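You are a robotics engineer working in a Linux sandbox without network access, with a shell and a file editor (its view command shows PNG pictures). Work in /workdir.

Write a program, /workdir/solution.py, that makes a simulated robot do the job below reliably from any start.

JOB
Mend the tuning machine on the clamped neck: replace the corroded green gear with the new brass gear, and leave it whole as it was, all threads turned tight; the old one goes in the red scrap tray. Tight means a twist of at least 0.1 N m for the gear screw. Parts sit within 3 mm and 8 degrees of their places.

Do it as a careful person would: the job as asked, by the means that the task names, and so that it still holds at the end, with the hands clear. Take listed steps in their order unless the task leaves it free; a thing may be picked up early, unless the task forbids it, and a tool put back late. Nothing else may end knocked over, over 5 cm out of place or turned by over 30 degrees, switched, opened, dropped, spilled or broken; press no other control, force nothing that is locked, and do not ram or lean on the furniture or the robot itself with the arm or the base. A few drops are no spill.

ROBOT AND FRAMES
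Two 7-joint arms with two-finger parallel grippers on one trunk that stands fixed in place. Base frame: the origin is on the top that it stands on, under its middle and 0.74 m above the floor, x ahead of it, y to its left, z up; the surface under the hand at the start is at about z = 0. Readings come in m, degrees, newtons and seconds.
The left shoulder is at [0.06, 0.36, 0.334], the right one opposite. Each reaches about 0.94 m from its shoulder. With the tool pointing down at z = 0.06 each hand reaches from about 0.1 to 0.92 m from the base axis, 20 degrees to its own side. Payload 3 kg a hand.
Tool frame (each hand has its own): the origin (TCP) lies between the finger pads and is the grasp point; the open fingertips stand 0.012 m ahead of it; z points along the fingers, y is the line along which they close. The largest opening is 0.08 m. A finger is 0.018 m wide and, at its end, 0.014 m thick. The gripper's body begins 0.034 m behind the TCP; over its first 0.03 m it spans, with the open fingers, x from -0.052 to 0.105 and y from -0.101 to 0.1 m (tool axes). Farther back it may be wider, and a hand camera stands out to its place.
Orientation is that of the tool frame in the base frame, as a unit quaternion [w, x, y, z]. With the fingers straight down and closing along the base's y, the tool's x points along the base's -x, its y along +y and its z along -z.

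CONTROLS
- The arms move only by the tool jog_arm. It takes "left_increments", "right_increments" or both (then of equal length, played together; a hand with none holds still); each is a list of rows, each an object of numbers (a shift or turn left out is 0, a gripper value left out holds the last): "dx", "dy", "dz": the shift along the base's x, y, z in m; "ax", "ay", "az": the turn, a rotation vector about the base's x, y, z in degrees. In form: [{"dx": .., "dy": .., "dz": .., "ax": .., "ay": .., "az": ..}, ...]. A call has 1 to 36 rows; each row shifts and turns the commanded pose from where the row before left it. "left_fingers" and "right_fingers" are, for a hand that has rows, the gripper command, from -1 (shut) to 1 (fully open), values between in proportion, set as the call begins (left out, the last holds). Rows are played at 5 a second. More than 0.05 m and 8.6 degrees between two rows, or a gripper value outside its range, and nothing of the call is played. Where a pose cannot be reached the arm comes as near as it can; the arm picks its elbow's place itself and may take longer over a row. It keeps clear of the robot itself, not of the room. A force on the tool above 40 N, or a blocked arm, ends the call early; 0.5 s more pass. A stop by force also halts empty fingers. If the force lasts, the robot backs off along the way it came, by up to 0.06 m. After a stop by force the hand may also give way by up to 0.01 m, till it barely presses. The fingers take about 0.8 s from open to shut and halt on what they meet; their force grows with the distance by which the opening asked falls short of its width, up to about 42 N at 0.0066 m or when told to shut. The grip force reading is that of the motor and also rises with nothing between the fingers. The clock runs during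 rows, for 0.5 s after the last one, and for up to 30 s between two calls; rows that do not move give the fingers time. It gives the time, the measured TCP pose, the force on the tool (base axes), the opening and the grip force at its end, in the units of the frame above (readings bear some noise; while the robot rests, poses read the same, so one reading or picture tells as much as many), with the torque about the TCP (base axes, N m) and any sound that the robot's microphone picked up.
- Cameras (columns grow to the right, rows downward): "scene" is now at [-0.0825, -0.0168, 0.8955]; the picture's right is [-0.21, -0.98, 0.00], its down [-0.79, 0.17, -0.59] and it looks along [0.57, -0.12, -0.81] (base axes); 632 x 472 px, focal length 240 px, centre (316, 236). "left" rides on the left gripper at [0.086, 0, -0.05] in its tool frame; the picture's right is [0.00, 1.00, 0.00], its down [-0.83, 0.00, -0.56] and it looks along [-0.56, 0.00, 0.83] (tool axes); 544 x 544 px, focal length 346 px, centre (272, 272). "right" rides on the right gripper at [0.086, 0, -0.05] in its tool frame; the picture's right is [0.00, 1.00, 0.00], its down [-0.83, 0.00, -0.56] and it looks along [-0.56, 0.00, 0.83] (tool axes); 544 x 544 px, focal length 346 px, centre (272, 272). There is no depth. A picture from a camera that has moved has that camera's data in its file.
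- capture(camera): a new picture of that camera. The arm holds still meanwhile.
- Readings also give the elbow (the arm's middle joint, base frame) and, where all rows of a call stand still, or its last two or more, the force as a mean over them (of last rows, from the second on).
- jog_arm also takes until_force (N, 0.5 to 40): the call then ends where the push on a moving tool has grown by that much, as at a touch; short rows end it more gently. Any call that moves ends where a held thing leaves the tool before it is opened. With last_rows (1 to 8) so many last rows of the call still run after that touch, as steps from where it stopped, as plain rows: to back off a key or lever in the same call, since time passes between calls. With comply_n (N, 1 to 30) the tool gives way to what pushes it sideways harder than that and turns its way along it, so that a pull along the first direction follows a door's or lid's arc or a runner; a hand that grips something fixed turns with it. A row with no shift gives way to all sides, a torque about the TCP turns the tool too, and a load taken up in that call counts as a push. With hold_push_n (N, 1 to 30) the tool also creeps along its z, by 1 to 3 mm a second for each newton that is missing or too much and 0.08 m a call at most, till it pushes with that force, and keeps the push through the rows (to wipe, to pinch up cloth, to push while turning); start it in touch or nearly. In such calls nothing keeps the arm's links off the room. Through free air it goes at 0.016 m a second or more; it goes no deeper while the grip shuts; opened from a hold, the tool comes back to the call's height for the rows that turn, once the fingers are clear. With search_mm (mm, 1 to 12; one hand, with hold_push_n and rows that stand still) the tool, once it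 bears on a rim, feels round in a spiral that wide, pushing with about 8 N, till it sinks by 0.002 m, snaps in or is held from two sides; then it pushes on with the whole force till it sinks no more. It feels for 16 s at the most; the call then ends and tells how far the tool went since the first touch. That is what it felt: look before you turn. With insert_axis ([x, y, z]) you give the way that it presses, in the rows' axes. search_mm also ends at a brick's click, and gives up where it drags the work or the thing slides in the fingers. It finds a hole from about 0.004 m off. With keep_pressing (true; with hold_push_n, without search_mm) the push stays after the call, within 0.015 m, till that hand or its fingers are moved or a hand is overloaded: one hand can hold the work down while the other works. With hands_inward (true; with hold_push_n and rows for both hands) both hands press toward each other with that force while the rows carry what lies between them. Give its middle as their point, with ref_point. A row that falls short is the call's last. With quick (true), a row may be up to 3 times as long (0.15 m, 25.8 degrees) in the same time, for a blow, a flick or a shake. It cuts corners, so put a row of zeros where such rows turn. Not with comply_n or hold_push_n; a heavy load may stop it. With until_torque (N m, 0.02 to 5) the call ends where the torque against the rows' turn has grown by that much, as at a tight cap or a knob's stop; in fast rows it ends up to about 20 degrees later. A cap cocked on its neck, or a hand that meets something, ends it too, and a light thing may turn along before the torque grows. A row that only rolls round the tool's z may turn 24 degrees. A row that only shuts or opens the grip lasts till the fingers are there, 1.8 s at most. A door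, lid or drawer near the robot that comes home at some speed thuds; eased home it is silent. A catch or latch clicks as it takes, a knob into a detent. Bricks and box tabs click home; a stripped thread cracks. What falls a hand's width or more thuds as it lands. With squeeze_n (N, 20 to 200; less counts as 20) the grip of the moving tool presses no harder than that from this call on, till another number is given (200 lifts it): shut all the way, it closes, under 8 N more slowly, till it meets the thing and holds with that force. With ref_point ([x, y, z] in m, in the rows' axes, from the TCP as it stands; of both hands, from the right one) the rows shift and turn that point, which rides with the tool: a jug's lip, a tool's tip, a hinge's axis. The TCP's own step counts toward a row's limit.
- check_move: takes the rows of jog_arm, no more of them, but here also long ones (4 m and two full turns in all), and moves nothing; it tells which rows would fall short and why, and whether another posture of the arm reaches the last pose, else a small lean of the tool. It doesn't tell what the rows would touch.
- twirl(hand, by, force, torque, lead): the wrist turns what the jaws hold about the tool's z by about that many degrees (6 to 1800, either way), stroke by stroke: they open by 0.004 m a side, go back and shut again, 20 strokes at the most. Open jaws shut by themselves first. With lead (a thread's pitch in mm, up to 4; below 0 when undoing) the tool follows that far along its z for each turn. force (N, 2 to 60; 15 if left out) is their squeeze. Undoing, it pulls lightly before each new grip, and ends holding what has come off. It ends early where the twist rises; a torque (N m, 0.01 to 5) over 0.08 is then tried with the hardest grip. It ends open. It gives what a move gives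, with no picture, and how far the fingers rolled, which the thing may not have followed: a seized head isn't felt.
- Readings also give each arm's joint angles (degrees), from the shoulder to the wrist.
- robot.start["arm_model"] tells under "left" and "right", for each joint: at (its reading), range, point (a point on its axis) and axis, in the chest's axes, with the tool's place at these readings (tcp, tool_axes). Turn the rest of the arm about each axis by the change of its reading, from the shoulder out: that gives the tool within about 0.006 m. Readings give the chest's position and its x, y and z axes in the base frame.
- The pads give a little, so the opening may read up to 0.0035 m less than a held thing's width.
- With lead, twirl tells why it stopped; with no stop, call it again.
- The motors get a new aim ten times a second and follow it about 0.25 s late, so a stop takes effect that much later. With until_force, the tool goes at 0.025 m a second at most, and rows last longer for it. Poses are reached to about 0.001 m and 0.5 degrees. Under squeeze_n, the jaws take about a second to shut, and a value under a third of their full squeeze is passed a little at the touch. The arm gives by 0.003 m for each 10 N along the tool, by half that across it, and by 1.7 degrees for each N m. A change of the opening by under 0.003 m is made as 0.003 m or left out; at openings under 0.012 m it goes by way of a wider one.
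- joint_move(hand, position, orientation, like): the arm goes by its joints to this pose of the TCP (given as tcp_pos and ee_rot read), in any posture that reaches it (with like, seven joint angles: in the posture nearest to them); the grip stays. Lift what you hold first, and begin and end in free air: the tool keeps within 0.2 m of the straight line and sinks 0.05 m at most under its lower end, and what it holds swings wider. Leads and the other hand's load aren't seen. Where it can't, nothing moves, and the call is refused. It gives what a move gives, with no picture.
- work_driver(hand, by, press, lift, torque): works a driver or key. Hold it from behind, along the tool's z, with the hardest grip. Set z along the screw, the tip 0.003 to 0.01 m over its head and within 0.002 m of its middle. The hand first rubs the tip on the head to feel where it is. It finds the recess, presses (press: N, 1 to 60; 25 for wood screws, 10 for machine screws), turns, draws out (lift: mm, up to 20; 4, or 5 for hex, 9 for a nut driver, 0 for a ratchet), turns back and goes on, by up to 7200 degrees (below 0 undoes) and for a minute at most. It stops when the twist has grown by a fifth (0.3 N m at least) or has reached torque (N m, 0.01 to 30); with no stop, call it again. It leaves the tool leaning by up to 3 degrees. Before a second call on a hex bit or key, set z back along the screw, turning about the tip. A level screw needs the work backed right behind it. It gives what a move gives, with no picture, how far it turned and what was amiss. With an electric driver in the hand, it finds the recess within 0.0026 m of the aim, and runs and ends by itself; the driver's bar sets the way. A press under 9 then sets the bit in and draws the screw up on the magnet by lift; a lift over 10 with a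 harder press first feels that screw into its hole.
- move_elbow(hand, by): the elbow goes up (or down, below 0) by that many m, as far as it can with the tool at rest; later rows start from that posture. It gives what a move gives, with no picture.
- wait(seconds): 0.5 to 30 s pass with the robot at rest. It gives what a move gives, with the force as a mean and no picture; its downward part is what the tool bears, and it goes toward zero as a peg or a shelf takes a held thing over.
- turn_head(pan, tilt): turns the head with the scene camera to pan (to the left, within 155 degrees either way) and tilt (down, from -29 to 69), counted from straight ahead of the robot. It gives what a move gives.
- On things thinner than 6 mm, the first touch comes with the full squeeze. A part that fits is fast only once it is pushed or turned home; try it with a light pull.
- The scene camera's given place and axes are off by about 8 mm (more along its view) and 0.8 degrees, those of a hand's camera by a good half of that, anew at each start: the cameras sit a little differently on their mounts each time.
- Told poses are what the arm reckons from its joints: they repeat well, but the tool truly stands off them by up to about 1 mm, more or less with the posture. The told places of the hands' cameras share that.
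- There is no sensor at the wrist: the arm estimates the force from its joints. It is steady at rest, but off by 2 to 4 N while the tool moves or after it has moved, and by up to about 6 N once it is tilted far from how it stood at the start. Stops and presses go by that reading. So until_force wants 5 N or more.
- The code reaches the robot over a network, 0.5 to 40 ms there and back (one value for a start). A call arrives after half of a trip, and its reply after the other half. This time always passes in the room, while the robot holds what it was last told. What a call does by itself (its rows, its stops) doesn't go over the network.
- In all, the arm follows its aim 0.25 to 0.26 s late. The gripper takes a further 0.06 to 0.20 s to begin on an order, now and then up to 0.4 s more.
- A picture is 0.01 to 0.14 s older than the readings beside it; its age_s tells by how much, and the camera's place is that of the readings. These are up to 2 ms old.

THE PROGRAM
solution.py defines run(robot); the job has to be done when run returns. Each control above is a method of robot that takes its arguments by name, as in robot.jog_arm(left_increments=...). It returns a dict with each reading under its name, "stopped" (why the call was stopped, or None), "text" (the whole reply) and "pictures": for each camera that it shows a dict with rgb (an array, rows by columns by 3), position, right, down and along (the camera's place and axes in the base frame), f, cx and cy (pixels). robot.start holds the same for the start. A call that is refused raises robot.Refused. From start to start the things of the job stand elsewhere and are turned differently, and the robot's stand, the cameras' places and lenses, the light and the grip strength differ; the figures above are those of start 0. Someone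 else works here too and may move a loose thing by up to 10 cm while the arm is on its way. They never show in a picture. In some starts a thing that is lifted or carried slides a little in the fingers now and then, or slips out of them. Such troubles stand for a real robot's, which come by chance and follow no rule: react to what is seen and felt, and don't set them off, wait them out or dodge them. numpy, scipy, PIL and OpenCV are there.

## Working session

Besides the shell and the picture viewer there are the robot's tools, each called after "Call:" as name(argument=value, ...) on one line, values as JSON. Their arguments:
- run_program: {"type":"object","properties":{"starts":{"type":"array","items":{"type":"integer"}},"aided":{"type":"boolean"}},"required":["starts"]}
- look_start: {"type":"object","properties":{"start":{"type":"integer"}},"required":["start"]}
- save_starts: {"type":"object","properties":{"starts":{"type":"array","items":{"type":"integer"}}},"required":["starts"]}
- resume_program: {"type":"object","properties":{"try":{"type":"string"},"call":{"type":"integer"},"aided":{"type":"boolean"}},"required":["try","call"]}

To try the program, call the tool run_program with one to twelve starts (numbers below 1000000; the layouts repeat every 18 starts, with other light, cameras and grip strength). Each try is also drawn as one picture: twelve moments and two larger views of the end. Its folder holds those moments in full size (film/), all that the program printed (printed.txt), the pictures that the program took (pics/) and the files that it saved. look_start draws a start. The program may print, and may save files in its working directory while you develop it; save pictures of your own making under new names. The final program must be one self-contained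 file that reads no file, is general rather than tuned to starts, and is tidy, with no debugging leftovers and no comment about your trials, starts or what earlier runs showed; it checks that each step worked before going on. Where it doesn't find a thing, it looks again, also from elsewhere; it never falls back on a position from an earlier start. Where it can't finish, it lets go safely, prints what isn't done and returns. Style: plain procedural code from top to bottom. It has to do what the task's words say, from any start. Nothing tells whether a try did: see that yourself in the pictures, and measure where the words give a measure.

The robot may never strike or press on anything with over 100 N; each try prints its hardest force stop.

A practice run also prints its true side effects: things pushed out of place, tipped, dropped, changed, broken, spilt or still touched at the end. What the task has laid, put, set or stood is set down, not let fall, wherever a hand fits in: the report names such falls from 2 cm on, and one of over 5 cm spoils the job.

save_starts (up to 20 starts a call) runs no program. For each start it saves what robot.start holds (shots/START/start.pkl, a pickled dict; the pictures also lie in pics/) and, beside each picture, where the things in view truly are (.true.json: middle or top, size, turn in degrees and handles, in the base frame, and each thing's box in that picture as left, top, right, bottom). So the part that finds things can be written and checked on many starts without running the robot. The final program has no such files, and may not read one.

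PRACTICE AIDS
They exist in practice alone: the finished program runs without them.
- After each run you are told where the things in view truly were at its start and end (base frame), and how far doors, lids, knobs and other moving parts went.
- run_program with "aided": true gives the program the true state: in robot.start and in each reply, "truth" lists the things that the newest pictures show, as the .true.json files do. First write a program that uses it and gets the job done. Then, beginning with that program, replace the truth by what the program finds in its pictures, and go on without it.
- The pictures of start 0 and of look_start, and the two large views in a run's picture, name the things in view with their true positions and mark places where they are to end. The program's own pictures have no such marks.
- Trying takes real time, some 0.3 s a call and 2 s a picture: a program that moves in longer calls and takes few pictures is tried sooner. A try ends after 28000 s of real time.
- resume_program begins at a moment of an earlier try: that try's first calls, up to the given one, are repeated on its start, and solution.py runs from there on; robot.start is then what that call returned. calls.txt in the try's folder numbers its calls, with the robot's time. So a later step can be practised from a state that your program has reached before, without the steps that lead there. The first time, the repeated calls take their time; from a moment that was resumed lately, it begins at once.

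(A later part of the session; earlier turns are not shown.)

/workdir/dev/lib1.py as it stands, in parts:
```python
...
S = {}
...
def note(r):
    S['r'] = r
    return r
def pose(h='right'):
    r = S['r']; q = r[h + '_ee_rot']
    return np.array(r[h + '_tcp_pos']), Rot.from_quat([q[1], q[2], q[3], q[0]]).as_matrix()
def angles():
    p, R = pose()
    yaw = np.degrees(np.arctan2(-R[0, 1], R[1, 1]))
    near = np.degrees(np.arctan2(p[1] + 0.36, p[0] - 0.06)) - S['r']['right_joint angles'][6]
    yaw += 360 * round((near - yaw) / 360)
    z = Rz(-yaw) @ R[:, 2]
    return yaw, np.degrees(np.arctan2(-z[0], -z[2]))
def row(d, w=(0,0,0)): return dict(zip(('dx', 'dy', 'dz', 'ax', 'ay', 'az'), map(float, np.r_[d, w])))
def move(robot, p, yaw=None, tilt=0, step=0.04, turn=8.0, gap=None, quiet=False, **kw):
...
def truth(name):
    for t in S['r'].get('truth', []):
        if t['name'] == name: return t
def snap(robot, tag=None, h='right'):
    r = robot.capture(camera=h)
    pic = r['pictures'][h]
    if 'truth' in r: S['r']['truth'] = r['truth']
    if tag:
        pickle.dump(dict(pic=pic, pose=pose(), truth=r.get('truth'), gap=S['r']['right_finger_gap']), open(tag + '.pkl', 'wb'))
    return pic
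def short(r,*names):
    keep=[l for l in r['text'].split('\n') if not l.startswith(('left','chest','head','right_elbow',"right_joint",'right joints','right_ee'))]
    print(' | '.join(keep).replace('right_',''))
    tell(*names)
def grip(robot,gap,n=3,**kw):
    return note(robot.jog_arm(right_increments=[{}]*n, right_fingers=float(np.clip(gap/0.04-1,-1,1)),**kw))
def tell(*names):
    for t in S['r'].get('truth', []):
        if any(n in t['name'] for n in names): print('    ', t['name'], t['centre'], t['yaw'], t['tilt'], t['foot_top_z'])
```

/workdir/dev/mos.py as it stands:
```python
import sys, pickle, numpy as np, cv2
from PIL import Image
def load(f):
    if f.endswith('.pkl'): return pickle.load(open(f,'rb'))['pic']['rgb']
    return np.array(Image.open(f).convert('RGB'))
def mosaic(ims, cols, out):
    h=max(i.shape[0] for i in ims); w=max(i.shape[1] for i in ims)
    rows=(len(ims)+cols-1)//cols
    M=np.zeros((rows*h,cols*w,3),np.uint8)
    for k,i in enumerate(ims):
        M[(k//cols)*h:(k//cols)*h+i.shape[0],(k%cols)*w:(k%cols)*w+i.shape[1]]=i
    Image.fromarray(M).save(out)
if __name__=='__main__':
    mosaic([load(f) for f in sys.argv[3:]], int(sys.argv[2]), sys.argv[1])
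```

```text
stopped stopped in row 5 (right hand): the force on the tool changed by as much as was asked; the commanded pose now lies on the row's line, as far along as the tool got
MOVED up new brass gear [ 0.404 -0.166  0.012] [ 0.404 -0.166  0.004] -77.0 0 t 32.8
1 grip t 38.2 in hand [ 0  0 11] tilt 0 yaw 283 gap 0.0262 f 36.9
1lift t 39.8 in hand [ 1  0 10] tilt 0 yaw 283 gap 0.0262 f 36.6
1carry t 41.5 in hand [ 1  0 10] tilt 1 yaw 283 gap 0.0262 f 36.5
1turn t 44.4 in hand [ 1  0 10] tilt 0 yaw 283 gap 0.0262 f 37.3
wait t 47.9 in hand [ 0  0 10] tilt 0 yaw 283 gap 0.0262 f 37.1
stopped stopped in row 8 (right hand): the held thing left the tool; the commanded pose is now the measured one
1back STOP t 49.8 in hand [-18  -7 108] tilt 0 yaw 288 gap 0.0 f 26.6
  gear ([0.517, -0.135, 0.004], 0) tcp [ 0.4977 -0.141   0.1114]
gear too near [ 0.517 -0.135  0.004]

start 23: the program ran to its end; ended at 103 s after 73 calls; force stops 1, the hardest at 40 N; side effects: none; picture: runs/009_start23/film.png
truly, at the start (base frame, m): new brass gear middle [0.46, -0.129, 0.004], turned -46.0 degrees; thick gear washer middle [0.629, -0.105, 0.072], turned 180.0 degrees; gear screw middle [0.629, -0.105, 0.071], turned -180.0 degrees; corroded green gear middle [0.629, -0.105, 0.066], turned 180.0 degrees; tray top [0.498, -0.03, 0.004], turned -4.0 degrees; leaflet middle [0.394, -0.39, 0.133], turned 175.0 degrees; green cross screwdriver middle [0.294, -0.196, 0.082], turned -180.0 degrees; red scrap tray middle [0.498, -0.03, 0.011], turned -4.0 degrees
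truly, at the end (base frame, m): new brass gear middle [0.367, -0.104, 0.004], turned -74.0 degrees; thick gear washer middle [0.629, -0.105, 0.072], turned 180.0 degrees; gear screw middle [0.629, -0.105, 0.071], turned -180.0 degrees; corroded green gear middle [0.629, -0.105, 0.066], turned 180.0 degrees; tray top [0.498, -0.03, 0.004], turned -4.0 degrees; red scrap tray middle [0.498, -0.03, 0.011], turned -4.0 degrees; green cross screwdriver middle [0.294, -0.196, 0.082], turned -180.0 degrees; leaflet middle [0.394, -0.39, 0.133], turned 175.0 degrees
.5 in hand [-1  0 11] tilt 0 yaw 314 gap 0.0269 f 28.0
0low t 26.8 in hand [ 0  0 11] tilt 0 yaw 314 gap 0.0269 f 27.3
stopped stopped in row 4 (right hand): the force on the tool changed by as much as was asked; the commanded pose now lies on the row's line, as far along as the tool got
MOVED up new brass gear [ 0.46  -0.129  0.011] [ 0.461 -0.129  0.004] -47.0 0 t 30.7
1 grip t 36.3 in hand [ 0  0 11] tilt 0 yaw 313 gap 0.0269 f 27.8
1lift t 37.8 in hand [ 1  0 11] tilt 0 yaw 313 gap 0.0269 f 28.3
1carry t 39.3 in hand [ 1  0 11] tilt 0 yaw 313 gap 0.0269 f 28.1
1turn t 42.3 in hand [ 1  0 10] tilt 0 yaw 313 gap 0.0269 f 28.1
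wait t 45.8 in hand [ 1  0 10] tilt 0 yaw 313 gap 0.0269 f 28.0
1back t 48.8 in hand [ 0  0 11] tilt 0 yaw 313 gap 0.0269 f 28.3
1low t 49.9 in hand [ 0  1 11] tilt 0 yaw 313 gap 0.0269 f 28.0
stopped stopped in row 5 (right hand): the force on the tool changed by as much as was asked; the commanded pose now lies on the row's line, as far along as the tool got
MOVED up new brass gear [ 0.461 -0.128  0.011] [ 0.46  -0.128  0.004] -47.0 0 t 54.1
MOVED down new brass gear [ 0.46  -0.128  0.004] [ 0.379 -0.107  0.004] -75.0 1 t 58.3
2 grip t 59.8 in hand [93 26 10] tilt 0 yaw 287 gap 0.0 f 22.0
2lift t 61.3 in hand [ 93  23 107] tilt 0 yaw 287 gap 0.0 f 21.9
2carry t 62.9 in hand [262   1 107] tilt 0 yaw 287 gap 0.0 f 21.5
2turn t 65.8 in hand [ -3 262 108] tilt 0 yaw 197 gap 0.0 f 22.1
wait t 69.3 in hand [ -2 262 108] tilt 0 yaw 197 gap 0.0 f 22.1
2back t 72.2 in hand [ 93  24 106] tilt 0 yaw 287 gap 0.0 f 22.3
2low t 73.3 in hand [93 24 18] tilt 0 yaw 287 gap 0.0 f 21.8
stopped stopped in row 5 (right hand): the force on the tool passed its limit at 40 N (the readings are from after the stop); the commanded pose is now the measured one
3 grip t 83.3 in hand [ 0  1 11] tilt 0 yaw 287 gap 0.0263 f 28.2
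3lift t 84.8 in hand [ 0  0 11] tilt 0 yaw 287 gap 0.0263 f 27.9
3carry t 86.8 in hand [ 0  0 11] tilt 0 yaw 287 gap 0.0263 f 28.3
3turn t 89.7 in hand [ 0  0 11] tilt 0 yaw 286 gap 0.0263 f 28.6
wait t 93.2 in hand [ 0 -1 11] tilt 0 yaw 286 gap 0.0263 f 28.1
3back t 96.1 in hand [ 0  0 10] tilt 0 yaw 287 gap 0.0263 f 28.0
3low t 97.2 in hand [ 0  0 11] tilt 0 yaw 286 gap 0.0263 f 28.5
stopped stopped in row 5 (right hand): the force on the tool changed by as much as was asked; the commanded pose now lies on the row's line, as far along as the tool got
MOVED up new brass gear [ 0.367 -0.103  0.011] [ 0.367 -0.104  0.004] -74.0 0 t 101.4

start 25: the program ran to its end; ended at 104 s after 73 calls; force stops 0; side effects: none; picture: runs/009_start25/film.png
truly, at the start (base frame, m): new brass gear middle [0.428, 0.011, 0.004], turned 40.0 degrees; thick gear washer middle [0.629, -0.055, 0.072], turned 180.0 degrees; gear screw middle [0.629, -0.055, 0.071], turned 180.0 degrees; corroded green gear middle [0.629, -0.055, 0.066], turned 180.0 degrees; tray top [0.55, -0.005, 0.004], turned 96.0 degrees; leaflet middle [0.388, -0.391, 0.133], turned -179.0 degrees; red scrap tray middle [0.55, -0.005, 0.011], turned 96.0 degrees; green cross screwdriver middle [0.294, -0.146, 0.082], turned 180.0 degrees
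truly, at the end (base frame, m): new brass gear middle [0.429, 0.012, 0.004], turned 32.0 degrees; thick gear washer middle [0.629, -0.055, 0.072], turned 180.0 degrees; gear screw middle [0.629, -0.055, 0.071], turned 180.0 degrees; corroded green gear middle [0.629, -0.055, 0.066], turned 180.0 degrees; tray top [0.55, -0.005, 0.004], turned 96.0 degrees; red scrap tray middle [0.55, -0.005, 0.011], turned 96.0 degrees; green cross screwdriver middle [0.294, -0.146, 0.082], turned 180.0 degrees; leaflet middle [0.388, -0.391, 0.133], turned -179.0 degrees
10] tilt 0 yaw 40 gap 0.0269 f 37.6
0back t 26.4 in hand [ 0  0 10] tilt 0 yaw 40 gap 0.0269 f 36.7
0low t 27.7 in hand [ 0  0 10] tilt 1 yaw 40 gap 0.0269 f 37.7
stopped stopped in row 5 (right hand): the force on the tool changed by as much as was asked; the commanded pose now lies on the row's line, as far along as the tool got
MOVED up new brass gear [0.428 0.011 0.013] [0.428 0.011 0.004] 40.0 0 t 31.9
1 grip t 37.5 in hand [ 0  0 10] tilt 0 yaw 39 gap 0.0269 f 36.9
1lift t 39.0 in hand [ 0  0 10] tilt 0 yaw 39 gap 0.0269 f 37.4
1carry t 40.8 in hand [ 0  1 10] tilt 1 yaw 39 gap 0.0269 f 37.3
1turn t 43.7 in hand [-1  0 12] tilt 1 yaw 32 gap 0.0262 f 36.5
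wait t 47.2 in hand [-1  0 13] tilt 1 yaw 33 gap 0.0262 f 36.7
1back t 50.2 in hand [ 0  0 13] tilt 1 yaw 33 gap 0.0262 f 37.0
1low t 51.4 in hand [-1  0 13] tilt 1 yaw 32 gap 0.0262 f 37.2
stopped stopped in row 3 (right hand): the force on the tool changed by as much as was asked; the commanded pose now lies on the row's line, as far along as the tool got
MOVED up new brass gear [0.429 0.011 0.009] [0.429 0.011 0.004] 32.0 0 t 55.1
2 grip t 60.7 in hand [ 0  0 10] tilt 0 yaw 33 gap 0.0265 f 37.1
2lift t 62.2 in hand [ 0  0 11] tilt 0 yaw 32 gap 0.0265 f 37.4
2carry t 64.0 in hand [ 0  0 11] tilt 0 yaw 32 gap 0.0265 f 36.8
2turn t 66.9 in hand [ 0  0 10] tilt 0 yaw 33 gap 0.0265 f 36.9
wait t 70.4 in hand [ 0  0 11] tilt 0 yaw 32 gap 0.0265 f 36.3
2back t 73.3 in hand [ 1  0 11] tilt 0 yaw 32 gap 0.0265 f 37.3
2low t 74.5 in hand [ 0  0 10] tilt 0 yaw 32 gap 0.0265 f 36.7
stopped stopped in row 5 (right hand): the force on the tool changed by as much as was asked; the commanded pose now lies on the row's line, as far along as the tool got
MOVED up new brass gear [0.429 0.011 0.012] [0.429 0.011 0.004] 32.0 0 t 78.5
3 grip t 84.3 in hand [ 0  0 11] tilt 0 yaw 33 gap 0.0265 f 37.5
3lift t 85.8 in hand [ 0  0 11] tilt 1 yaw 32 gap 0.0265 f 36.5
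3carry t 87.6 in hand [ 0  0 12] tilt 0 yaw 32 gap 0.0265 f 37.1
3turn t 90.5 in hand [ 0  0 11] tilt 0 yaw 32 gap 0.0265 f 36.7
wait t 94.0 in hand [ 0  0 11] tilt 0 yaw 33 gap 0.0265 f 37.0
3back t 97.1 in hand [ 1  0 11] tilt 1 yaw 32 gap 0.0265 f 37.0
3low t 98.2 in hand [ 1  0 11] tilt 0 yaw 32 gap 0.0265 f 36.7
stopped stopped in row 4 (right hand): the force on the tool changed by as much as was asked; the commanded pose now lies on the row's line, as far along as the tool got
MOVED up new brass gear [0.429 0.011 0.01 ] [0.429 0.012 0.004] 32.0 0 t 102.5
```

```bash
cd /workdir; cat >> dev/lib1.py <<'EOF'
import builtins
_LOG = open('log.txt', 'w')
def print(*a, **k):
    builtins.print(*a, **k, file=_LOG); _LOG.flush()
def shift(robot, d, n=1, **kw):
    return note(robot.jog_arm(right_increments=[row(np.array(d)/n)]*n, **kw))
def fine(robot, p, yaw, tilt=0, tol=0.00035, tries=6):
    for k in range(tries):
        e = np.array(p) - pose()[0]
        if np.abs(e).max() < tol: break
        shift(robot, e * 0.7)
    print('fine', k, np.round((pose()[0]-p)*1e3,1))
EOF
cat > dev/e7.py <<'EOF'
def run(robot):
    note(robot.start); N=('gear screw','washer')
    r=shift(robot,[0,0,-0.0042],4,until_force=5); short(r,*N); snap(robot,'a0')
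    grip(robot,0.026); short(S['r'],*N); snap(robot,'a1')
    G=np.array([0.6287,-0.1055,0])
    move(robot,G+[0,0,0.10]); move(robot,G+[0,0,0.10],0); snap(robot,'a2')
    move(robot,G+[0,0,0.085],0); fine(robot,G+[0,0,0.083],0); snap(robot,'a3')
    grip(robot,0); short(S['r'],*N); snap(robot,'a4')
    move(robot,G+[0,0,0.097],0,step=0.005); snap(robot,'a5'); tell(*N)
    move(robot,[0.48,-0.06,0.097],0); snap(robot,'a6'); tell(*N)
    move(robot,[0.48,-0.06,0.022],0); snap(robot,'a7'); tell(*N)
    r=move(robot,[0.48,-0.06,0.008],0,step=0.002,until_force=5); short(r,*N); snap(robot,'a8')
    grip(robot,0.028); short(S['r'],*N); snap(robot,'a9')
    move(robot,[0.48,-0.06,0.06],0); snap(robot,'a10'); tell(*N)
    move(robot,[0.48,-0.06,0.015],0); fine(robot,[0.48,-0.06,0.0128],0)
    grip(robot,0); short(S['r'],*N); snap(robot,'a11')
    move(robot,[0.48,-0.06,0.097],0); tell(*N)
    move(robot,G+[0,0,0.097],0); tell(*N)
    move(robot,G+[0,0,0.089],0); fine(robot,G+[0,0,0.089],0); snap(robot,'a12'); tell(*N)
    r=shift(robot,[0,0,-0.01],5,until_force=5); short(r,*N); snap(robot,'a13')
    grip(robot,0.026); short(S['r'],*N); snap(robot,'a14')
    move(robot,G+[0,0,0.0905],0); fine(robot,G+[0,0,0.0905],0)
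    r=note(robot.twirl(hand='right',by=720,force=15,lead=1)); short(r,*N); snap(robot,'a15'); tell(*N)
    r=note(robot.twirl(hand='right',by=1200,force=15,lead=1,torque=0.2)); short(r,*N); snap(robot,'a16'); tell(*N)
EOF
cat dev/lib1.py dev/e7.py > solution.py
```

```text
(no output)
```

Call:
resume_program(try="005_start1", call=14, aided=true)

```text
start 1: the program ran to its end; ended at 281 s after 55 calls; force stops 0; side effects: none; picture: runs/010_start1/film.png
truly, at the start (base frame, m): new brass gear middle [0.37, -0.052, 0.004], turned 5.0 degrees; thick gear washer middle [0.629, -0.105, 0.072], turned 180.0 degrees; gear screw middle [0.629, -0.105, 0.071], turned 180.0 degrees; corroded green gear middle [0.629, -0.105, 0.066], turned 180.0 degrees; tray top [0.453, -0.189, 0.004], turned -41.0 degrees; leaflet middle [0.396, -0.396, 0.133], turned 177.0 degrees; green cross screwdriver middle [0.294, -0.196, 0.082], turned 180.0 degrees; red scrap tray middle [0.453, -0.189, 0.011], turned -41.0 degrees
truly, at the end (base frame, m): new brass gear middle [0.37, -0.052, 0.004], turned 5.0 degrees; thick gear washer middle [0.63, -0.105, 0.072], turned 179.0 degrees; gear screw middle [0.629, -0.105, 0.071], turned -117.0 degrees; corroded green gear middle [0.629, -0.105, 0.066], turned 180.0 degrees; tray top [0.453, -0.189, 0.004], turned -41.0 degrees; red scrap tray middle [0.453, -0.189, 0.011], turned -41.0 degrees; green cross screwdriver middle [0.294, -0.196, 0.082], turned 180.0 degrees; leaflet middle [0.396, -0.396, 0.133], turned 177.0 degrees
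```

```bash
cd /workdir/runs/010_start1; grep -v '^at' log.txt | cut -c1-330; python3 - <<'EOF'
import sys; sys.path.insert(0,'/workdir/dev')
from mos import *
def z(f,x,y,r,s=320): return cv2.resize(load(f)[y-r:y+r,x-r:x+r],(s,s),interpolation=cv2.INTER_CUBIC)
mosaic([z(f'a{n}.pkl',277,375,60) for n in (1,4,5,6,9,11,12,14,15,16)],5,'/tmp/b.png')
EOF
```

```text
clock: 124.7 | tcp_pos: [0.6288, -0.1053, 0.0925] | force: [-1.1, 0.1, 1.3] | wrist_torque: [0.04, -0.05, -0.05] | finger_gap: 0.0094 | grasp_force: 31.7
     thick gear washer [0.629, -0.105, 0.072] -179.0 0 [0.07, 0.074]
     gear screw [0.629, -0.105, 0.077] -111.0 1 [0.07, 0.083]
clock: 126.0 | tcp_pos: [0.6288, -0.1054, 0.0925] | force: [-1.1, 0.1, 1.2] | mean force: [-1.1, 0.05, 1.29] | wrist_torque: [0.06, -0.04, -0.04] | finger_gap: 0.0256 | grasp_force: 0.0
     thick gear washer [0.629, -0.105, 0.072] -179.0 0 [0.07, 0.074]
     gear screw [0.629, -0.105, 0.075] -111.0 0 [0.069, 0.082]
fine 1 [ 0.2 -0.1  0.3]
clock: 136.8 | tcp_pos: [0.6289, -0.1056, 0.0833] | force: [-0.4, 0.0, 2.2] | mean force: [-0.45, 0.08, 2.27] | wrist_torque: [-0.01, 0.04, 0.02] | finger_gap: 0.0162 | grasp_force: 31.8
     thick gear washer [0.629, -0.105, 0.072] -179.0 0 [0.07, 0.074]
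     gear screw [0.629, -0.105, 0.075] -111.0 0 [0.069, 0.082]
     thick gear washer [0.628, -0.105, 0.086] -179.0 0 [0.083, 0.088]
     gear screw [0.629, -0.105, 0.085] -108.0 0 [0.079, 0.092]
     thick gear washer [0.48, -0.059, 0.086] -179.0 0 [0.084, 0.088]
     gear screw [0.481, -0.059, 0.085] -108.0 0 [0.079, 0.092]
     thick gear washer [0.48, -0.059, 0.01] -179.0 0 [0.008, 0.012]
     gear screw [0.481, -0.059, 0.01] -108.0 0 [0.003, 0.016]
stopped stopped in row 7 (right hand): the force on the tool changed by as much as was asked; the commanded pose now lies on the row's line, as far along as the tool got
clock: 142.2 | tcp_pos: [0.48, -0.0604, 0.0135] | force: [-1.3, -0.8, 1.6] | wrist_torque: [0.07, 0.02, 0.01] | finger_gap: 0.0162 | grasp_force: 32.5 | stopped in row 7 (right hand): the force on the tool changed by as much as was asked; the commanded pose now lies on the row's line, as far along as the tool got
     thick gear washer [0.48, -0.06, 0.002] -179.0 0 [0.0, 0.004]
     gear screw [0.481, -0.06, 0.007] -108.0 0 [0.0, 0.013]
clock: 143.8 | tcp_pos: [0.48, -0.0604, 0.0134] | force: [-1.2, -0.9, 1.1] | mean force: [-1.26, -0.92, 1.23] | wrist_torque: [0.07, 0.02, 0.03] | finger_gap: 0.0281 | grasp_force: 0.1
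     thick gear washer [0.48, -0.06, 0.002] -179.0 0 [0.0, 0.004]
     gear screw [0.481, -0.06, 0.007] -108.0 0 [0.0, 0.013]
     thick gear washer [0.48, -0.06, 0.002] -179.0 0 [0.0, 0.004]
     gear screw [0.481, -0.06, 0.007] -108.0 0 [0.0, 0.013]
fine 5 [-0.8  0.2  0.1]
clock: 151.5 | tcp_pos: [0.4792, -0.0597, 0.0129] | force: [-1.1, -0.3, 0.9] | mean force: [-1.05, -0.31, 0.82] | wrist_torque: [0.05, -0.09, -0.05] | finger_gap: 0.0162 | grasp_force: 31.8
     thick gear washer [0.48, -0.059, 0.002] -179.0 0 [0.0, 0.004]
     gear screw [0.481, -0.06, 0.007] -108.0 0 [0.0, 0.013]
     thick gear washer [0.481, -0.061, 0.086] -179.0 0 [0.084, 0.088]
     gear screw [0.482, -0.06, 0.085] -107.0 0 [0.079, 0.092]
     thick gear washer [0.63, -0.105, 0.086] -179.0 0 [0.084, 0.088]
     gear screw [0.63, -0.104, 0.085] -107.0 0 [0.079, 0.092]
fine 5 [0.8 0.2 0.3]
     thick gear washer [0.63, -0.105, 0.079] -179.0 0 [0.077, 0.081]
     gear screw [0.631, -0.104, 0.078] -107.0 0 [0.072, 0.085]
clock: 160.8 | tcp_pos: [0.6296, -0.1054, 0.0829] | force: [-0.8, -0.5, 1.8] | wrist_torque: [0.0, 0.06, -0.1] | finger_gap: 0.0162 | grasp_force: 31.9 | stopped in row 5 (right hand): the force on the tool changed by as much as was asked; the commanded pose now lies on the row's line, as far along as the tool got
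     thick gear washer [0.63, -0.105, 0.072] -179.0 0 [0.07, 0.074]
     gear screw [0.629, -0.105, 0.075] -107.0 0 [0.069, 0.082]
clock: 162.2 | tcp_pos: [0.6296, -0.1054, 0.0829] | force: [-0.5, -0.6, 1.4] | mean force: [-0.6, -0.5, 1.46] | wrist_torque: [0.02, 0.06, -0.11] | finger_gap: 0.0263 | grasp_force: 0.1
     thick gear washer [0.63, -0.105, 0.072] -179.0 0 [0.07, 0.074]
     gear screw [0.629, -0.105, 0.075] -107.0 0 [0.069, 0.082]
fine 3 [-0.3  0.2 -0.2]
clock: 213.6 | tcp_pos: [0.6289, -0.1053, 0.0892] | force: [0.2, 0.1, 0.4] | mean force: [0.23, 0.04, 0.59] | wrist_torque: [-0.01, 0.02, -0.01] | finger_gap: 0.0173 | grasp_force: 0.1 | fingers rolled: 720.0 | strokes: 6
     thick gear washer [0.63, -0.105, 0.072] -179.0 0 [0.07, 0.074]
     gear screw [0.629, -0.105, 0.073] -106.0 0 [0.067, 0.08]
     thick gear washer [0.63, -0.105, 0.072] -179.0 0 [0.07, 0.074]
     gear screw [0.629, -0.105, 0.073] -106.0 0 [0.067, 0.08]
clock: 280.9 | tcp_pos: [0.6278, -0.1055, 0.0885] | force: [-1.0, -0.8, 0.2] | mean force: [-0.76, -0.06, 0.25] | wrist_torque: [0.2, -0.01, -0.1] | finger_gap: 0.0166 | grasp_force: 0.0 | fingers rolled: 926.0 | strokes: 8
     thick gear washer [0.63, -0.105, 0.072] 179.0 0 [0.07, 0.074]
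     gear screw [0.629, -0.105, 0.071] -117.0 0 [0.065, 0.078]
     thick gear washer [0.63, -0.105, 0.072] 179.0 0 [0.07, 0.074]
     gear screw [0.629, -0.105, 0.071] -117.0 0 [0.065, 0.078]
```

View /tmp/b.png

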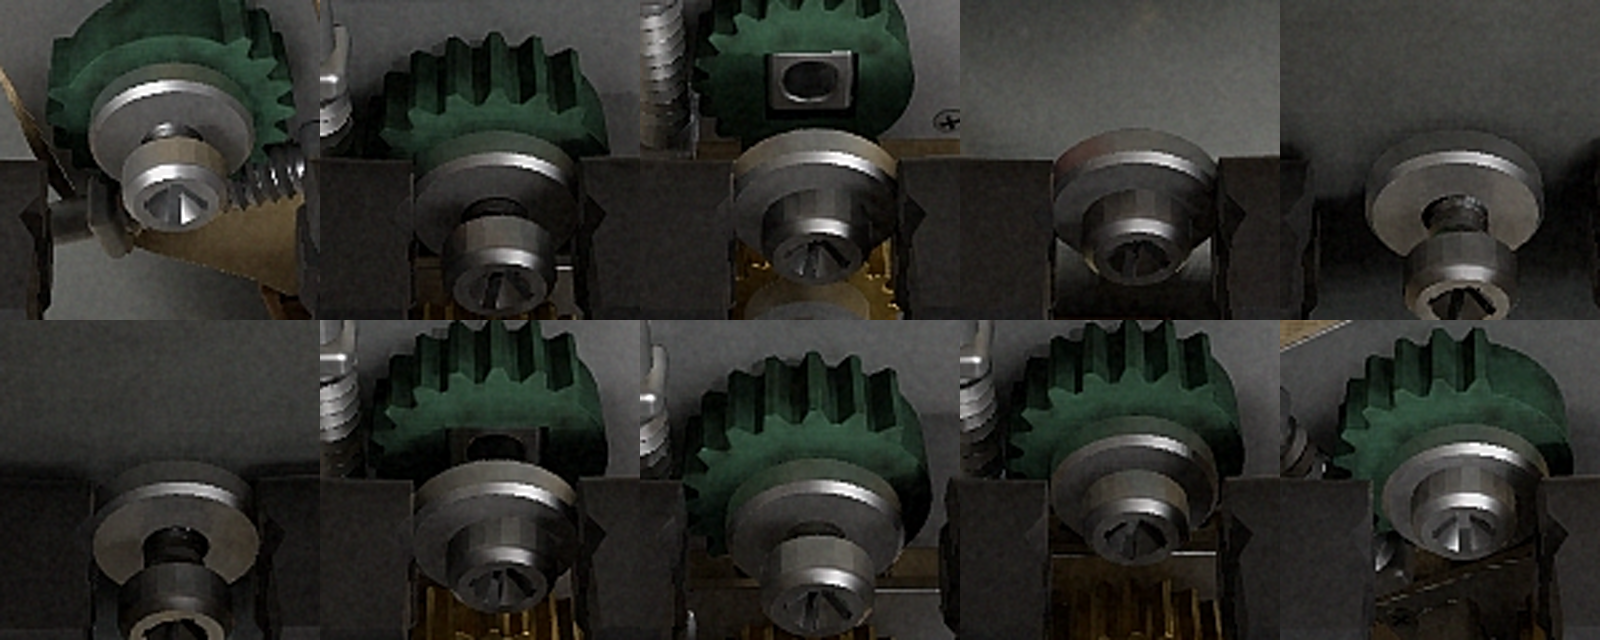

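```bash
cd /workdir; tail -3 runs/010_start1/calls.txt; cat > dev/e8.py <<'EOF'
def roll(robot, deg, n=1, **kw):
    r = note(robot.jog_arm(right_increments=[row((0,0,0),(0,0,deg/n))]*n, **kw))
    t = truth('gear screw')
    print('roll', deg, 'yaw %.1f'%angles()[0], 'Tz', r['right_wrist_torque'][2], 'screw', t and t['yaw'], 'gap', r['right_finger_gap'], r['right_force'], r['stopped'])
    return r
def run(robot):
    note(robot.start); N=('gear screw','washer')
    G=np.array([0.6287,-0.1055,0])
    move(robot,G+[0,0,0.0872],90,gap=0.02); fine(robot,G+[0,0,0.0872],90); snap(robot)
    for k in range(5): roll(robot,-4)
    grip(robot,0); snap(robot); short(S['r'],*N)
    for k in range(14): roll(robot,-4)
    short(note(robot.wait(seconds=1)),*N)
    grip(robot,0.02); short(S['r'],*N)
    for k in range(2): roll(robot,-4)
    r=note(robot.twirl(hand='right',by=360,force=15,lead=1,torque=0.2)); short(r,*N); print(r['text'].split('\n')[-3:])
    r=note(robot.twirl(hand='right',by=360,force=60,lead=1,torque=0.15)); short(r,*N); print(r['text'].split('\n')[-3:])
    move(robot,G+[0,0,0.0872],60,gap=0.02); fine(robot,G+[0,0,0.0872],60)
    for k in range(3): roll(robot,4)
    grip(robot,0); snap(robot); short(S['r'],*N)
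    for k in range(14): roll(robot,4)
    for k in range(20): roll(robot,-4)
    grip(robot,0.02)
EOF
cat dev/lib1.py dev/e8.py > solution.py
```

```text
67 213.6 s capture
68 280.9 s twirl
69 280.9 s capture
```

Call:
resume_program(try="010_start1", call=69, aided=true)

```text
start 1: the program ran to its end; ended at 392 s after 75 calls; force stops 0; side effects: none; picture: runs/011_start1/film.png
truly, at the start (base frame, m): new brass gear middle [0.37, -0.052, 0.004], turned 5.0 degrees; thick gear washer middle [0.629, -0.105, 0.072], turned 180.0 degrees; gear screw middle [0.629, -0.105, 0.071], turned 180.0 degrees; corroded green gear middle [0.629, -0.105, 0.066], turned 180.0 degrees; tray top [0.453, -0.189, 0.004], turned -41.0 degrees; leaflet middle [0.396, -0.396, 0.133], turned 177.0 degrees; green cross screwdriver middle [0.294, -0.196, 0.082], turned 180.0 degrees; red scrap tray middle [0.453, -0.189, 0.011], turned -41.0 degrees
truly, at the end (base frame, m): new brass gear middle [0.37, -0.052, 0.004], turned 5.0 degrees; thick gear washer middle [0.63, -0.105, 0.072], turned 174.0 degrees; gear screw middle [0.629, -0.105, 0.071], turned -144.0 degrees; corroded green gear middle [0.629, -0.105, 0.066], turned 178.0 degrees; tray top [0.453, -0.189, 0.004], turned -41.0 degrees; red scrap tray middle [0.453, -0.189, 0.011], turned -41.0 degrees; green cross screwdriver middle [0.294, -0.196, 0.082], turned 180.0 degrees; leaflet middle [0.396, -0.396, 0.133], turned 177.0 degrees
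```

```bash
cd /workdir/runs/011_start1; grep -v '^at' log.txt | grep -v washer| cut -c1-400
```

```text
fine 3 [-0.2 -0.1  0.2]
roll -4 yaw 85.8 Tz -0.09 screw -117.0 gap 0.0194 [0.5, -0.2, 0.9] None
roll -4 yaw 81.8 Tz -0.11 screw -117.0 gap 0.0194 [-0.7, -0.4, 0.9] None
roll -4 yaw 77.7 Tz -0.11 screw -117.0 gap 0.0194 [-0.5, -0.3, 1.4] None
roll -4 yaw 73.5 Tz -0.1 screw -117.0 gap 0.0194 [0.0, -0.5, 0.9] None
roll -4 yaw 69.9 Tz -0.1 screw -117.0 gap 0.0194 [-1.4, 0.4, 0.3] None
clock: 291.9 | tcp_pos: [0.6291, -0.1054, 0.0877] | force: [0.5, -0.5, 0.4] | mean force: [0.07, 0.0, 0.38] | wrist_torque: [-0.07, -0.08, -0.06] | finger_gap: 0.0094 | grasp_force: 31.9
     gear screw [0.629, -0.105, 0.071] -117.0 0 [0.065, 0.078]
roll -4 yaw 65.9 Tz -0.08 screw -117.0 gap 0.0094 [-0.9, 0.2, -0.3] None
roll -4 yaw 61.8 Tz -0.09 screw -118.0 gap 0.0094 [-0.5, -0.5, -0.2] None
roll -4 yaw 57.8 Tz -0.08 screw -120.0 gap 0.0094 [-1.1, 0.2, 0.3] None
roll -4 yaw 53.9 Tz -0.07 screw -123.0 gap 0.0094 [-0.6, -0.3, 0.1] None
roll -4 yaw 50.1 Tz 0.02 screw -125.0 gap 0.0094 [0.0, -0.8, 0.8] None
roll -4 yaw 45.9 Tz -0.02 screw -126.0 gap 0.0094 [-0.2, -1.1, 1.0] None
roll -4 yaw 41.8 Tz -0.06 screw -127.0 gap 0.0094 [0.4, -1.2, 0.6] None
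roll -4 yaw 37.8 Tz 0.01 screw -127.0 gap 0.009 [-0.6, -1.6, 0.6] None
roll -4 yaw 33.7 Tz -0.15 screw -127.0 gap 0.009 [-1.5, -0.5, 1.4] None
roll -4 yaw 29.8 Tz -0.04 screw -127.0 gap 0.009 [-0.3, 0.9, 0.4] None
roll -4 yaw 25.9 Tz -0.04 screw -129.0 gap 0.009 [0.8, 1.3, 1.4] None
roll -4 yaw 22.0 Tz -0.11 screw -131.0 gap 0.009 [-1.2, -0.4, 1.0] None
roll -4 yaw 17.9 Tz -0.03 screw -133.0 gap 0.0094 [-0.8, 0.7, 0.5] None
roll -4 yaw 13.8 Tz 0.07 screw -136.0 gap 0.0094 [0.0, -0.2, 0.1] None
clock: 303.7 | tcp_pos: [0.6289, -0.1055, 0.0877] | force: [1.0, 0.2, -0.3] | mean force: [0.43, 0.06, -0.13] | wrist_torque: [-0.04, 0.09, 0.05] | finger_gap: 0.0094 | grasp_force: 31.2
     gear screw [0.629, -0.105, 0.071] -136.0 0 [0.065, 0.078]
clock: 305.2 | tcp_pos: [0.6289, -0.1055, 0.0876] | force: [0.2, -0.1, -0.4] | mean force: [0.33, -0.09, -0.29] | wrist_torque: [-0.05, 0.1, 0.0] | finger_gap: 0.0202 | grasp_force: 0.0
     gear screw [0.629, -0.105, 0.071] -136.0 0 [0.065, 0.078]
roll -4 yaw 9.8 Tz -0.17 screw -136.0 gap 0.0202 [-0.2, 0.9, 0.9] None
roll -4 yaw 5.6 Tz -0.12 screw -136.0 gap 0.0202 [-0.8, 0.7, 1.1] None
clock: 331.9 | tcp_pos: [0.6291, -0.1053, 0.087] | force: [-1.0, 0.1, 0.1] | mean force: [-1.05, 0.0, 0.22] | wrist_torque: [-0.04, -0.07, -0.06] | finger_gap: 0.0169 | grasp_force: 0.1 | fingers rolled: 150.0 | strokes: 4 | stopped: it turns too hard, or the strokes slip, at about 0.17 N m
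     gear screw [0.629, -0.105, 0.071] -142.0 0 [0.065, 0.078]
['fingers rolled: 150.0', 'strokes: 4', 'stopped: it turns too hard, or the strokes slip, at about 0.17 N m']
clock: 358.6 | tcp_pos: [0.6291, -0.1049, 0.0872] | force: [0.2, -0.5, 1.0] | mean force: [0.1, -0.69, 0.95] | wrist_torque: [0.1, 0.03, -0.06] | finger_gap: 0.0162 | grasp_force: 0.1 | fingers rolled: 146.0 | strokes: 4 | stopped: the twist at the wrist rose to the torque asked for
     gear screw [0.629, -0.105, 0.071] -145.0 0 [0.065, 0.078]
['fingers rolled: 146.0', 'strokes: 4', 'stopped: the twist at the wrist rose to the torque asked for']
fine 2 [ 0.  -0.1  0. ]
roll 4 yaw 63.9 Tz -0.04 screw -145.0 gap 0.0202 [-0.1, 0.1, 1.3] None
roll 4 yaw 68.2 Tz -0.13 screw -145.0 gap 0.0202 [-1.1, -1.0, 0.6] None
roll 4 yaw 71.9 Tz -0.21 screw -145.0 gap 0.0202 [0.2, 0.4, 0.3] None
clock: 365.5 | tcp_pos: [0.6289, -0.1059, 0.0869] | force: [1.5, -0.2, 0.3] | mean force: [0.98, 0.19, 0.3] | wrist_torque: [0.0, 0.08, -0.17] | finger_gap: 0.009 | grasp_force: 31.9
     gear screw [0.629, -0.105, 0.071] -145.0 0 [0.065, 0.078]
roll 4 yaw 75.9 Tz -0.2 screw -144.0 gap 0.009 [-0.5, -0.8, -0.1] None
roll 4 yaw 79.9 Tz -0.19 screw -143.0 gap 0.009 [0.7, 0.0, -0.1] None
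roll 4 yaw 84.0 Tz -0.22 screw -143.0 gap 0.009 [-1.0, -0.8, 1.5] None
roll 4 yaw 88.1 Tz -0.09 screw -143.0 gap 0.009 [0.8, -0.7, 0.6] None
roll 4 yaw 91.9 Tz -0.01 screw -143.0 gap 0.009 [-2.1, -1.1, 1.7] None
roll 4 yaw 96.3 Tz -0.01 screw -143.0 gap 0.0094 [-1.5, -1.7, 0.9] None
roll 4 yaw 100.1 Tz -0.15 screw -143.0 gap 0.009 [-1.4, 0.2, 0.8] None
roll 4 yaw 104.1 Tz -0.09 screw -142.0 gap 0.009 [-0.8, 0.0, 1.1] None
roll 4 yaw 107.8 Tz -0.06 screw -141.0 gap 0.009 [-0.7, -1.0, 0.7] None
roll 4 yaw 111.9 Tz -0.22 screw -138.0 gap 0.009 [-0.8, 0.9, 0.5] None
roll 4 yaw 116.0 Tz -0.2 screw -134.0 gap 0.009 [-0.4, -1.3, 1.0] None
roll 4 yaw 119.9 Tz -0.11 screw -130.0 gap 0.009 [-1.1, 0.1, 0.6] None
roll 4 yaw 124.1 Tz -0.14 screw -126.0 gap 0.009 [-2.4, -1.5, 2.1] None
roll 4 yaw 127.9 Tz -0.14 screw -122.0 gap 0.009 [2.1, -0.2, 0.5] None
roll -4 yaw 124.3 Tz -0.22 screw -122.0 gap 0.009 [2.8, 0.2, 1.0] None
roll -4 yaw 120.3 Tz -0.09 screw -125.0 gap 0.009 [-0.7, 0.1, 0.3] None
roll -4 yaw 116.2 Tz -0.03 screw -128.0 gap 0.009 [-0.2, -0.3, 0.7] None
roll -4 yaw 112.3 Tz 0.05 screw -131.0 gap 0.009 [-0.2, -0.4, 0.9] None
roll -4 yaw 108.4 Tz -0.07 screw -134.0 gap 0.0094 [-1.0, -2.3, 0.6] None
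roll -4 yaw 104.1 Tz -0.09 screw -136.0 gap 0.0094 [-0.1, -1.1, 0.4] None
roll -4 yaw 100.1 Tz 0.01 screw -139.0 gap 0.0094 [-0.8, -0.5, 0.9] None
roll -4 yaw 96.3 Tz -0.06 screw -141.0 gap 0.0094 [0.9, -1.3, 0.0] None
roll -4 yaw 92.1 Tz -0.04 screw -142.0 gap 0.009 [0.3, -0.8, 1.5] None
roll -4 yaw 88.2 Tz 0.11 screw -143.0 gap 0.009 [0.9, -0.2, 1.5] None
roll -4 yaw 84.2 Tz 0.0 screw -143.0 gap 0.009 [0.7, 0.7, 0.4] None
roll -4 yaw 80.3 Tz -0.06 screw -143.0 gap 0.009 [0.2, -0.3, 0.6] None
roll -4 yaw 76.2 Tz -0.06 screw -143.0 gap 0.009 [1.5, 0.1, 1.0] None
roll -4 yaw 72.0 Tz -0.14 screw -143.0 gap 0.009 [0.8, -0.8, 0.4] None
roll -4 yaw 68.2 Tz -0.11 screw -143.0 gap 0.0094 [1.0, -1.1, 0.6] None
roll -4 yaw 64.0 Tz -0.12 screw -143.0 gap 0.009 [-0.9, -1.2, 0.6] None
roll -4 yaw 60.4 Tz -0.05 screw -143.0 gap 0.009 [-0.6, -0.7, 0.6] None
roll -4 yaw 56.3 Tz -0.07 screw -143.0 gap 0.009 [-0.7, 0.0, 0.8] None
roll -4 yaw 52.5 Tz -0.02 screw -144.0 gap 0.009 [-1.5, 0.0, 1.4] None
roll -4 yaw 48.2 Tz -0.03 screw -144.0 gap 0.009 [-0.9, -0.2, 1.0] None
```

```bash
cd /workdir; tail -1 runs/011_start1/calls.txt; cat > dev/e9.py <<'EOF'
def run(robot):
    note(robot.start); N=('gear screw',)
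    G=np.array([0.6287,-0.1055,0]); D=np.array([0.294,-0.196,0])
    move(robot,G+[0,0,0.22],0,gap=0.06); move(robot,D+[0,0,0.22],0); move(robot,D+[0,0,0.14],0); fine(robot,D+[0,0,0.138],0)
    grip(robot,0); move(robot,D+[0,0,0.24],0,step=0.025); move(robot,G+[0,0,0.24],0); move(robot,G+[0,0,0.218],0); snap(robot); tell('screw')
    for tq in (0.12,0.2,0.3,0.45,0.6,0.9):
        r=note(robot.work_driver(hand='right',by=360,press=10 if tq<0.4 else 25,lift=4,torque=tq)); print(tq); short(r,'screw'); print(angles())
        move(robot,G+[0,0,0.218],quiet=True)
EOF
cat dev/lib1.py dev/e9.py > solution.py
```

```text
144 391.8 s jog_arm
```

Call:
resume_program(try="011_start1", call=144, aided=true)

```text
start 1: the program crashed; ended at 405 s after 11 calls; force stops 0; side effects: none; picture: runs/012_start1/film.png
truly, at the start (base frame, m): new brass gear middle [0.37, -0.052, 0.004], turned 5.0 degrees; thick gear washer middle [0.629, -0.105, 0.072], turned 180.0 degrees; gear screw middle [0.629, -0.105, 0.071], turned 180.0 degrees; corroded green gear middle [0.629, -0.105, 0.066], turned 180.0 degrees; tray top [0.453, -0.189, 0.004], turned -41.0 degrees; leaflet middle [0.396, -0.396, 0.133], turned 177.0 degrees; green cross screwdriver middle [0.294, -0.196, 0.082], turned 180.0 degrees; red scrap tray middle [0.453, -0.189, 0.011], turned -41.0 degrees
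truly, at the end (base frame, m): new brass gear middle [0.37, -0.052, 0.004], turned 5.0 degrees; tray top [0.453, -0.189, 0.004], turned -41.0 degrees; green cross screwdriver middle [0.296, -0.194, 0.082], turned -180.0 degrees; leaflet middle [0.396, -0.396, 0.133], turned 177.0 degrees; red scrap tray middle [0.453, -0.189, 0.011], turned -41.0 degrees
Traceback (most recent call last):
  File "solution.py", line 84, in run
    grip(robot,0); move(robot,D+[0,0,0.24],0,step=0.025); move(robot,G+[0,0,0.24],0); move(robot,G+[0,0,0.218],0); snap(robot); tell('screw')
                   ~~~~^^^^^^^^^^^^^^^^^^^^^^^^^^^^^^^^^
  File "solution.py", line 37, in move
    if 'until_force' not in kw: raise RuntimeError(r['text'])
                                ^^^^^^^^^^^^^^^^^^^^^^^^^^^^^
RuntimeError: clock: 404.6
left_tcp_pos: [0.4503, 0.3501, 0.3496]
left_ee_rot: [0.0, 0.0, 1.0, 0.0]
left_force: [2.3, -2.5, 2.0]
left_wrist_torque: [0.41, 0.08, 0.06]
left_finger_gap: 0.0799
left_grasp_force: 0.0
left_joint angles: [9.9, -28.9, -7.7, 144.6, -4.1, 64.1, 5.0]
left_elbow: [-0.0181, 0.385, 0.65]
right_tcp_pos: [0.2932, -0.1969, 0.2226]
right_ee_rot: [0.0, -0.001, 1.0, 0.001]
right_force: [-0.3, -0.3, 1.0]
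right_wrist_torque: [0.1, -0.01, -0.08]
right_finger_gap: 0.0
right_grasp_force: 22.7
right_joint angles: [0.2, -49.6, 42.0, 170.8, 37.7, 56.7, 7.4]
right_elbow: [-0.1409, -0.3052, 0.585]
right joints allow a turn about the tool's z of: [130.0, -290.0]
chest position: [-0.0, -0.0001, 0.3341]
chest axes: [[1.0, 0.0, 0.0], [0.0, 1.0, 0.0], [0.0, 0.0, 1.0]]
head pan, tilt: [-10.2, 54.5]
stopped in row 5 (right hand): the held thing left the tool; the commanded pose is now the measured one
```

```bash
cd /workdir/runs/012_start1; grep -v '^at' log.txt | grep -v washer| cut -c1-400
```

```text
fine 5 [-0.1  0.3 -0.4]
stopped stopped in row 5 (right hand): the held thing left the tool; the commanded pose is now the measured one
```

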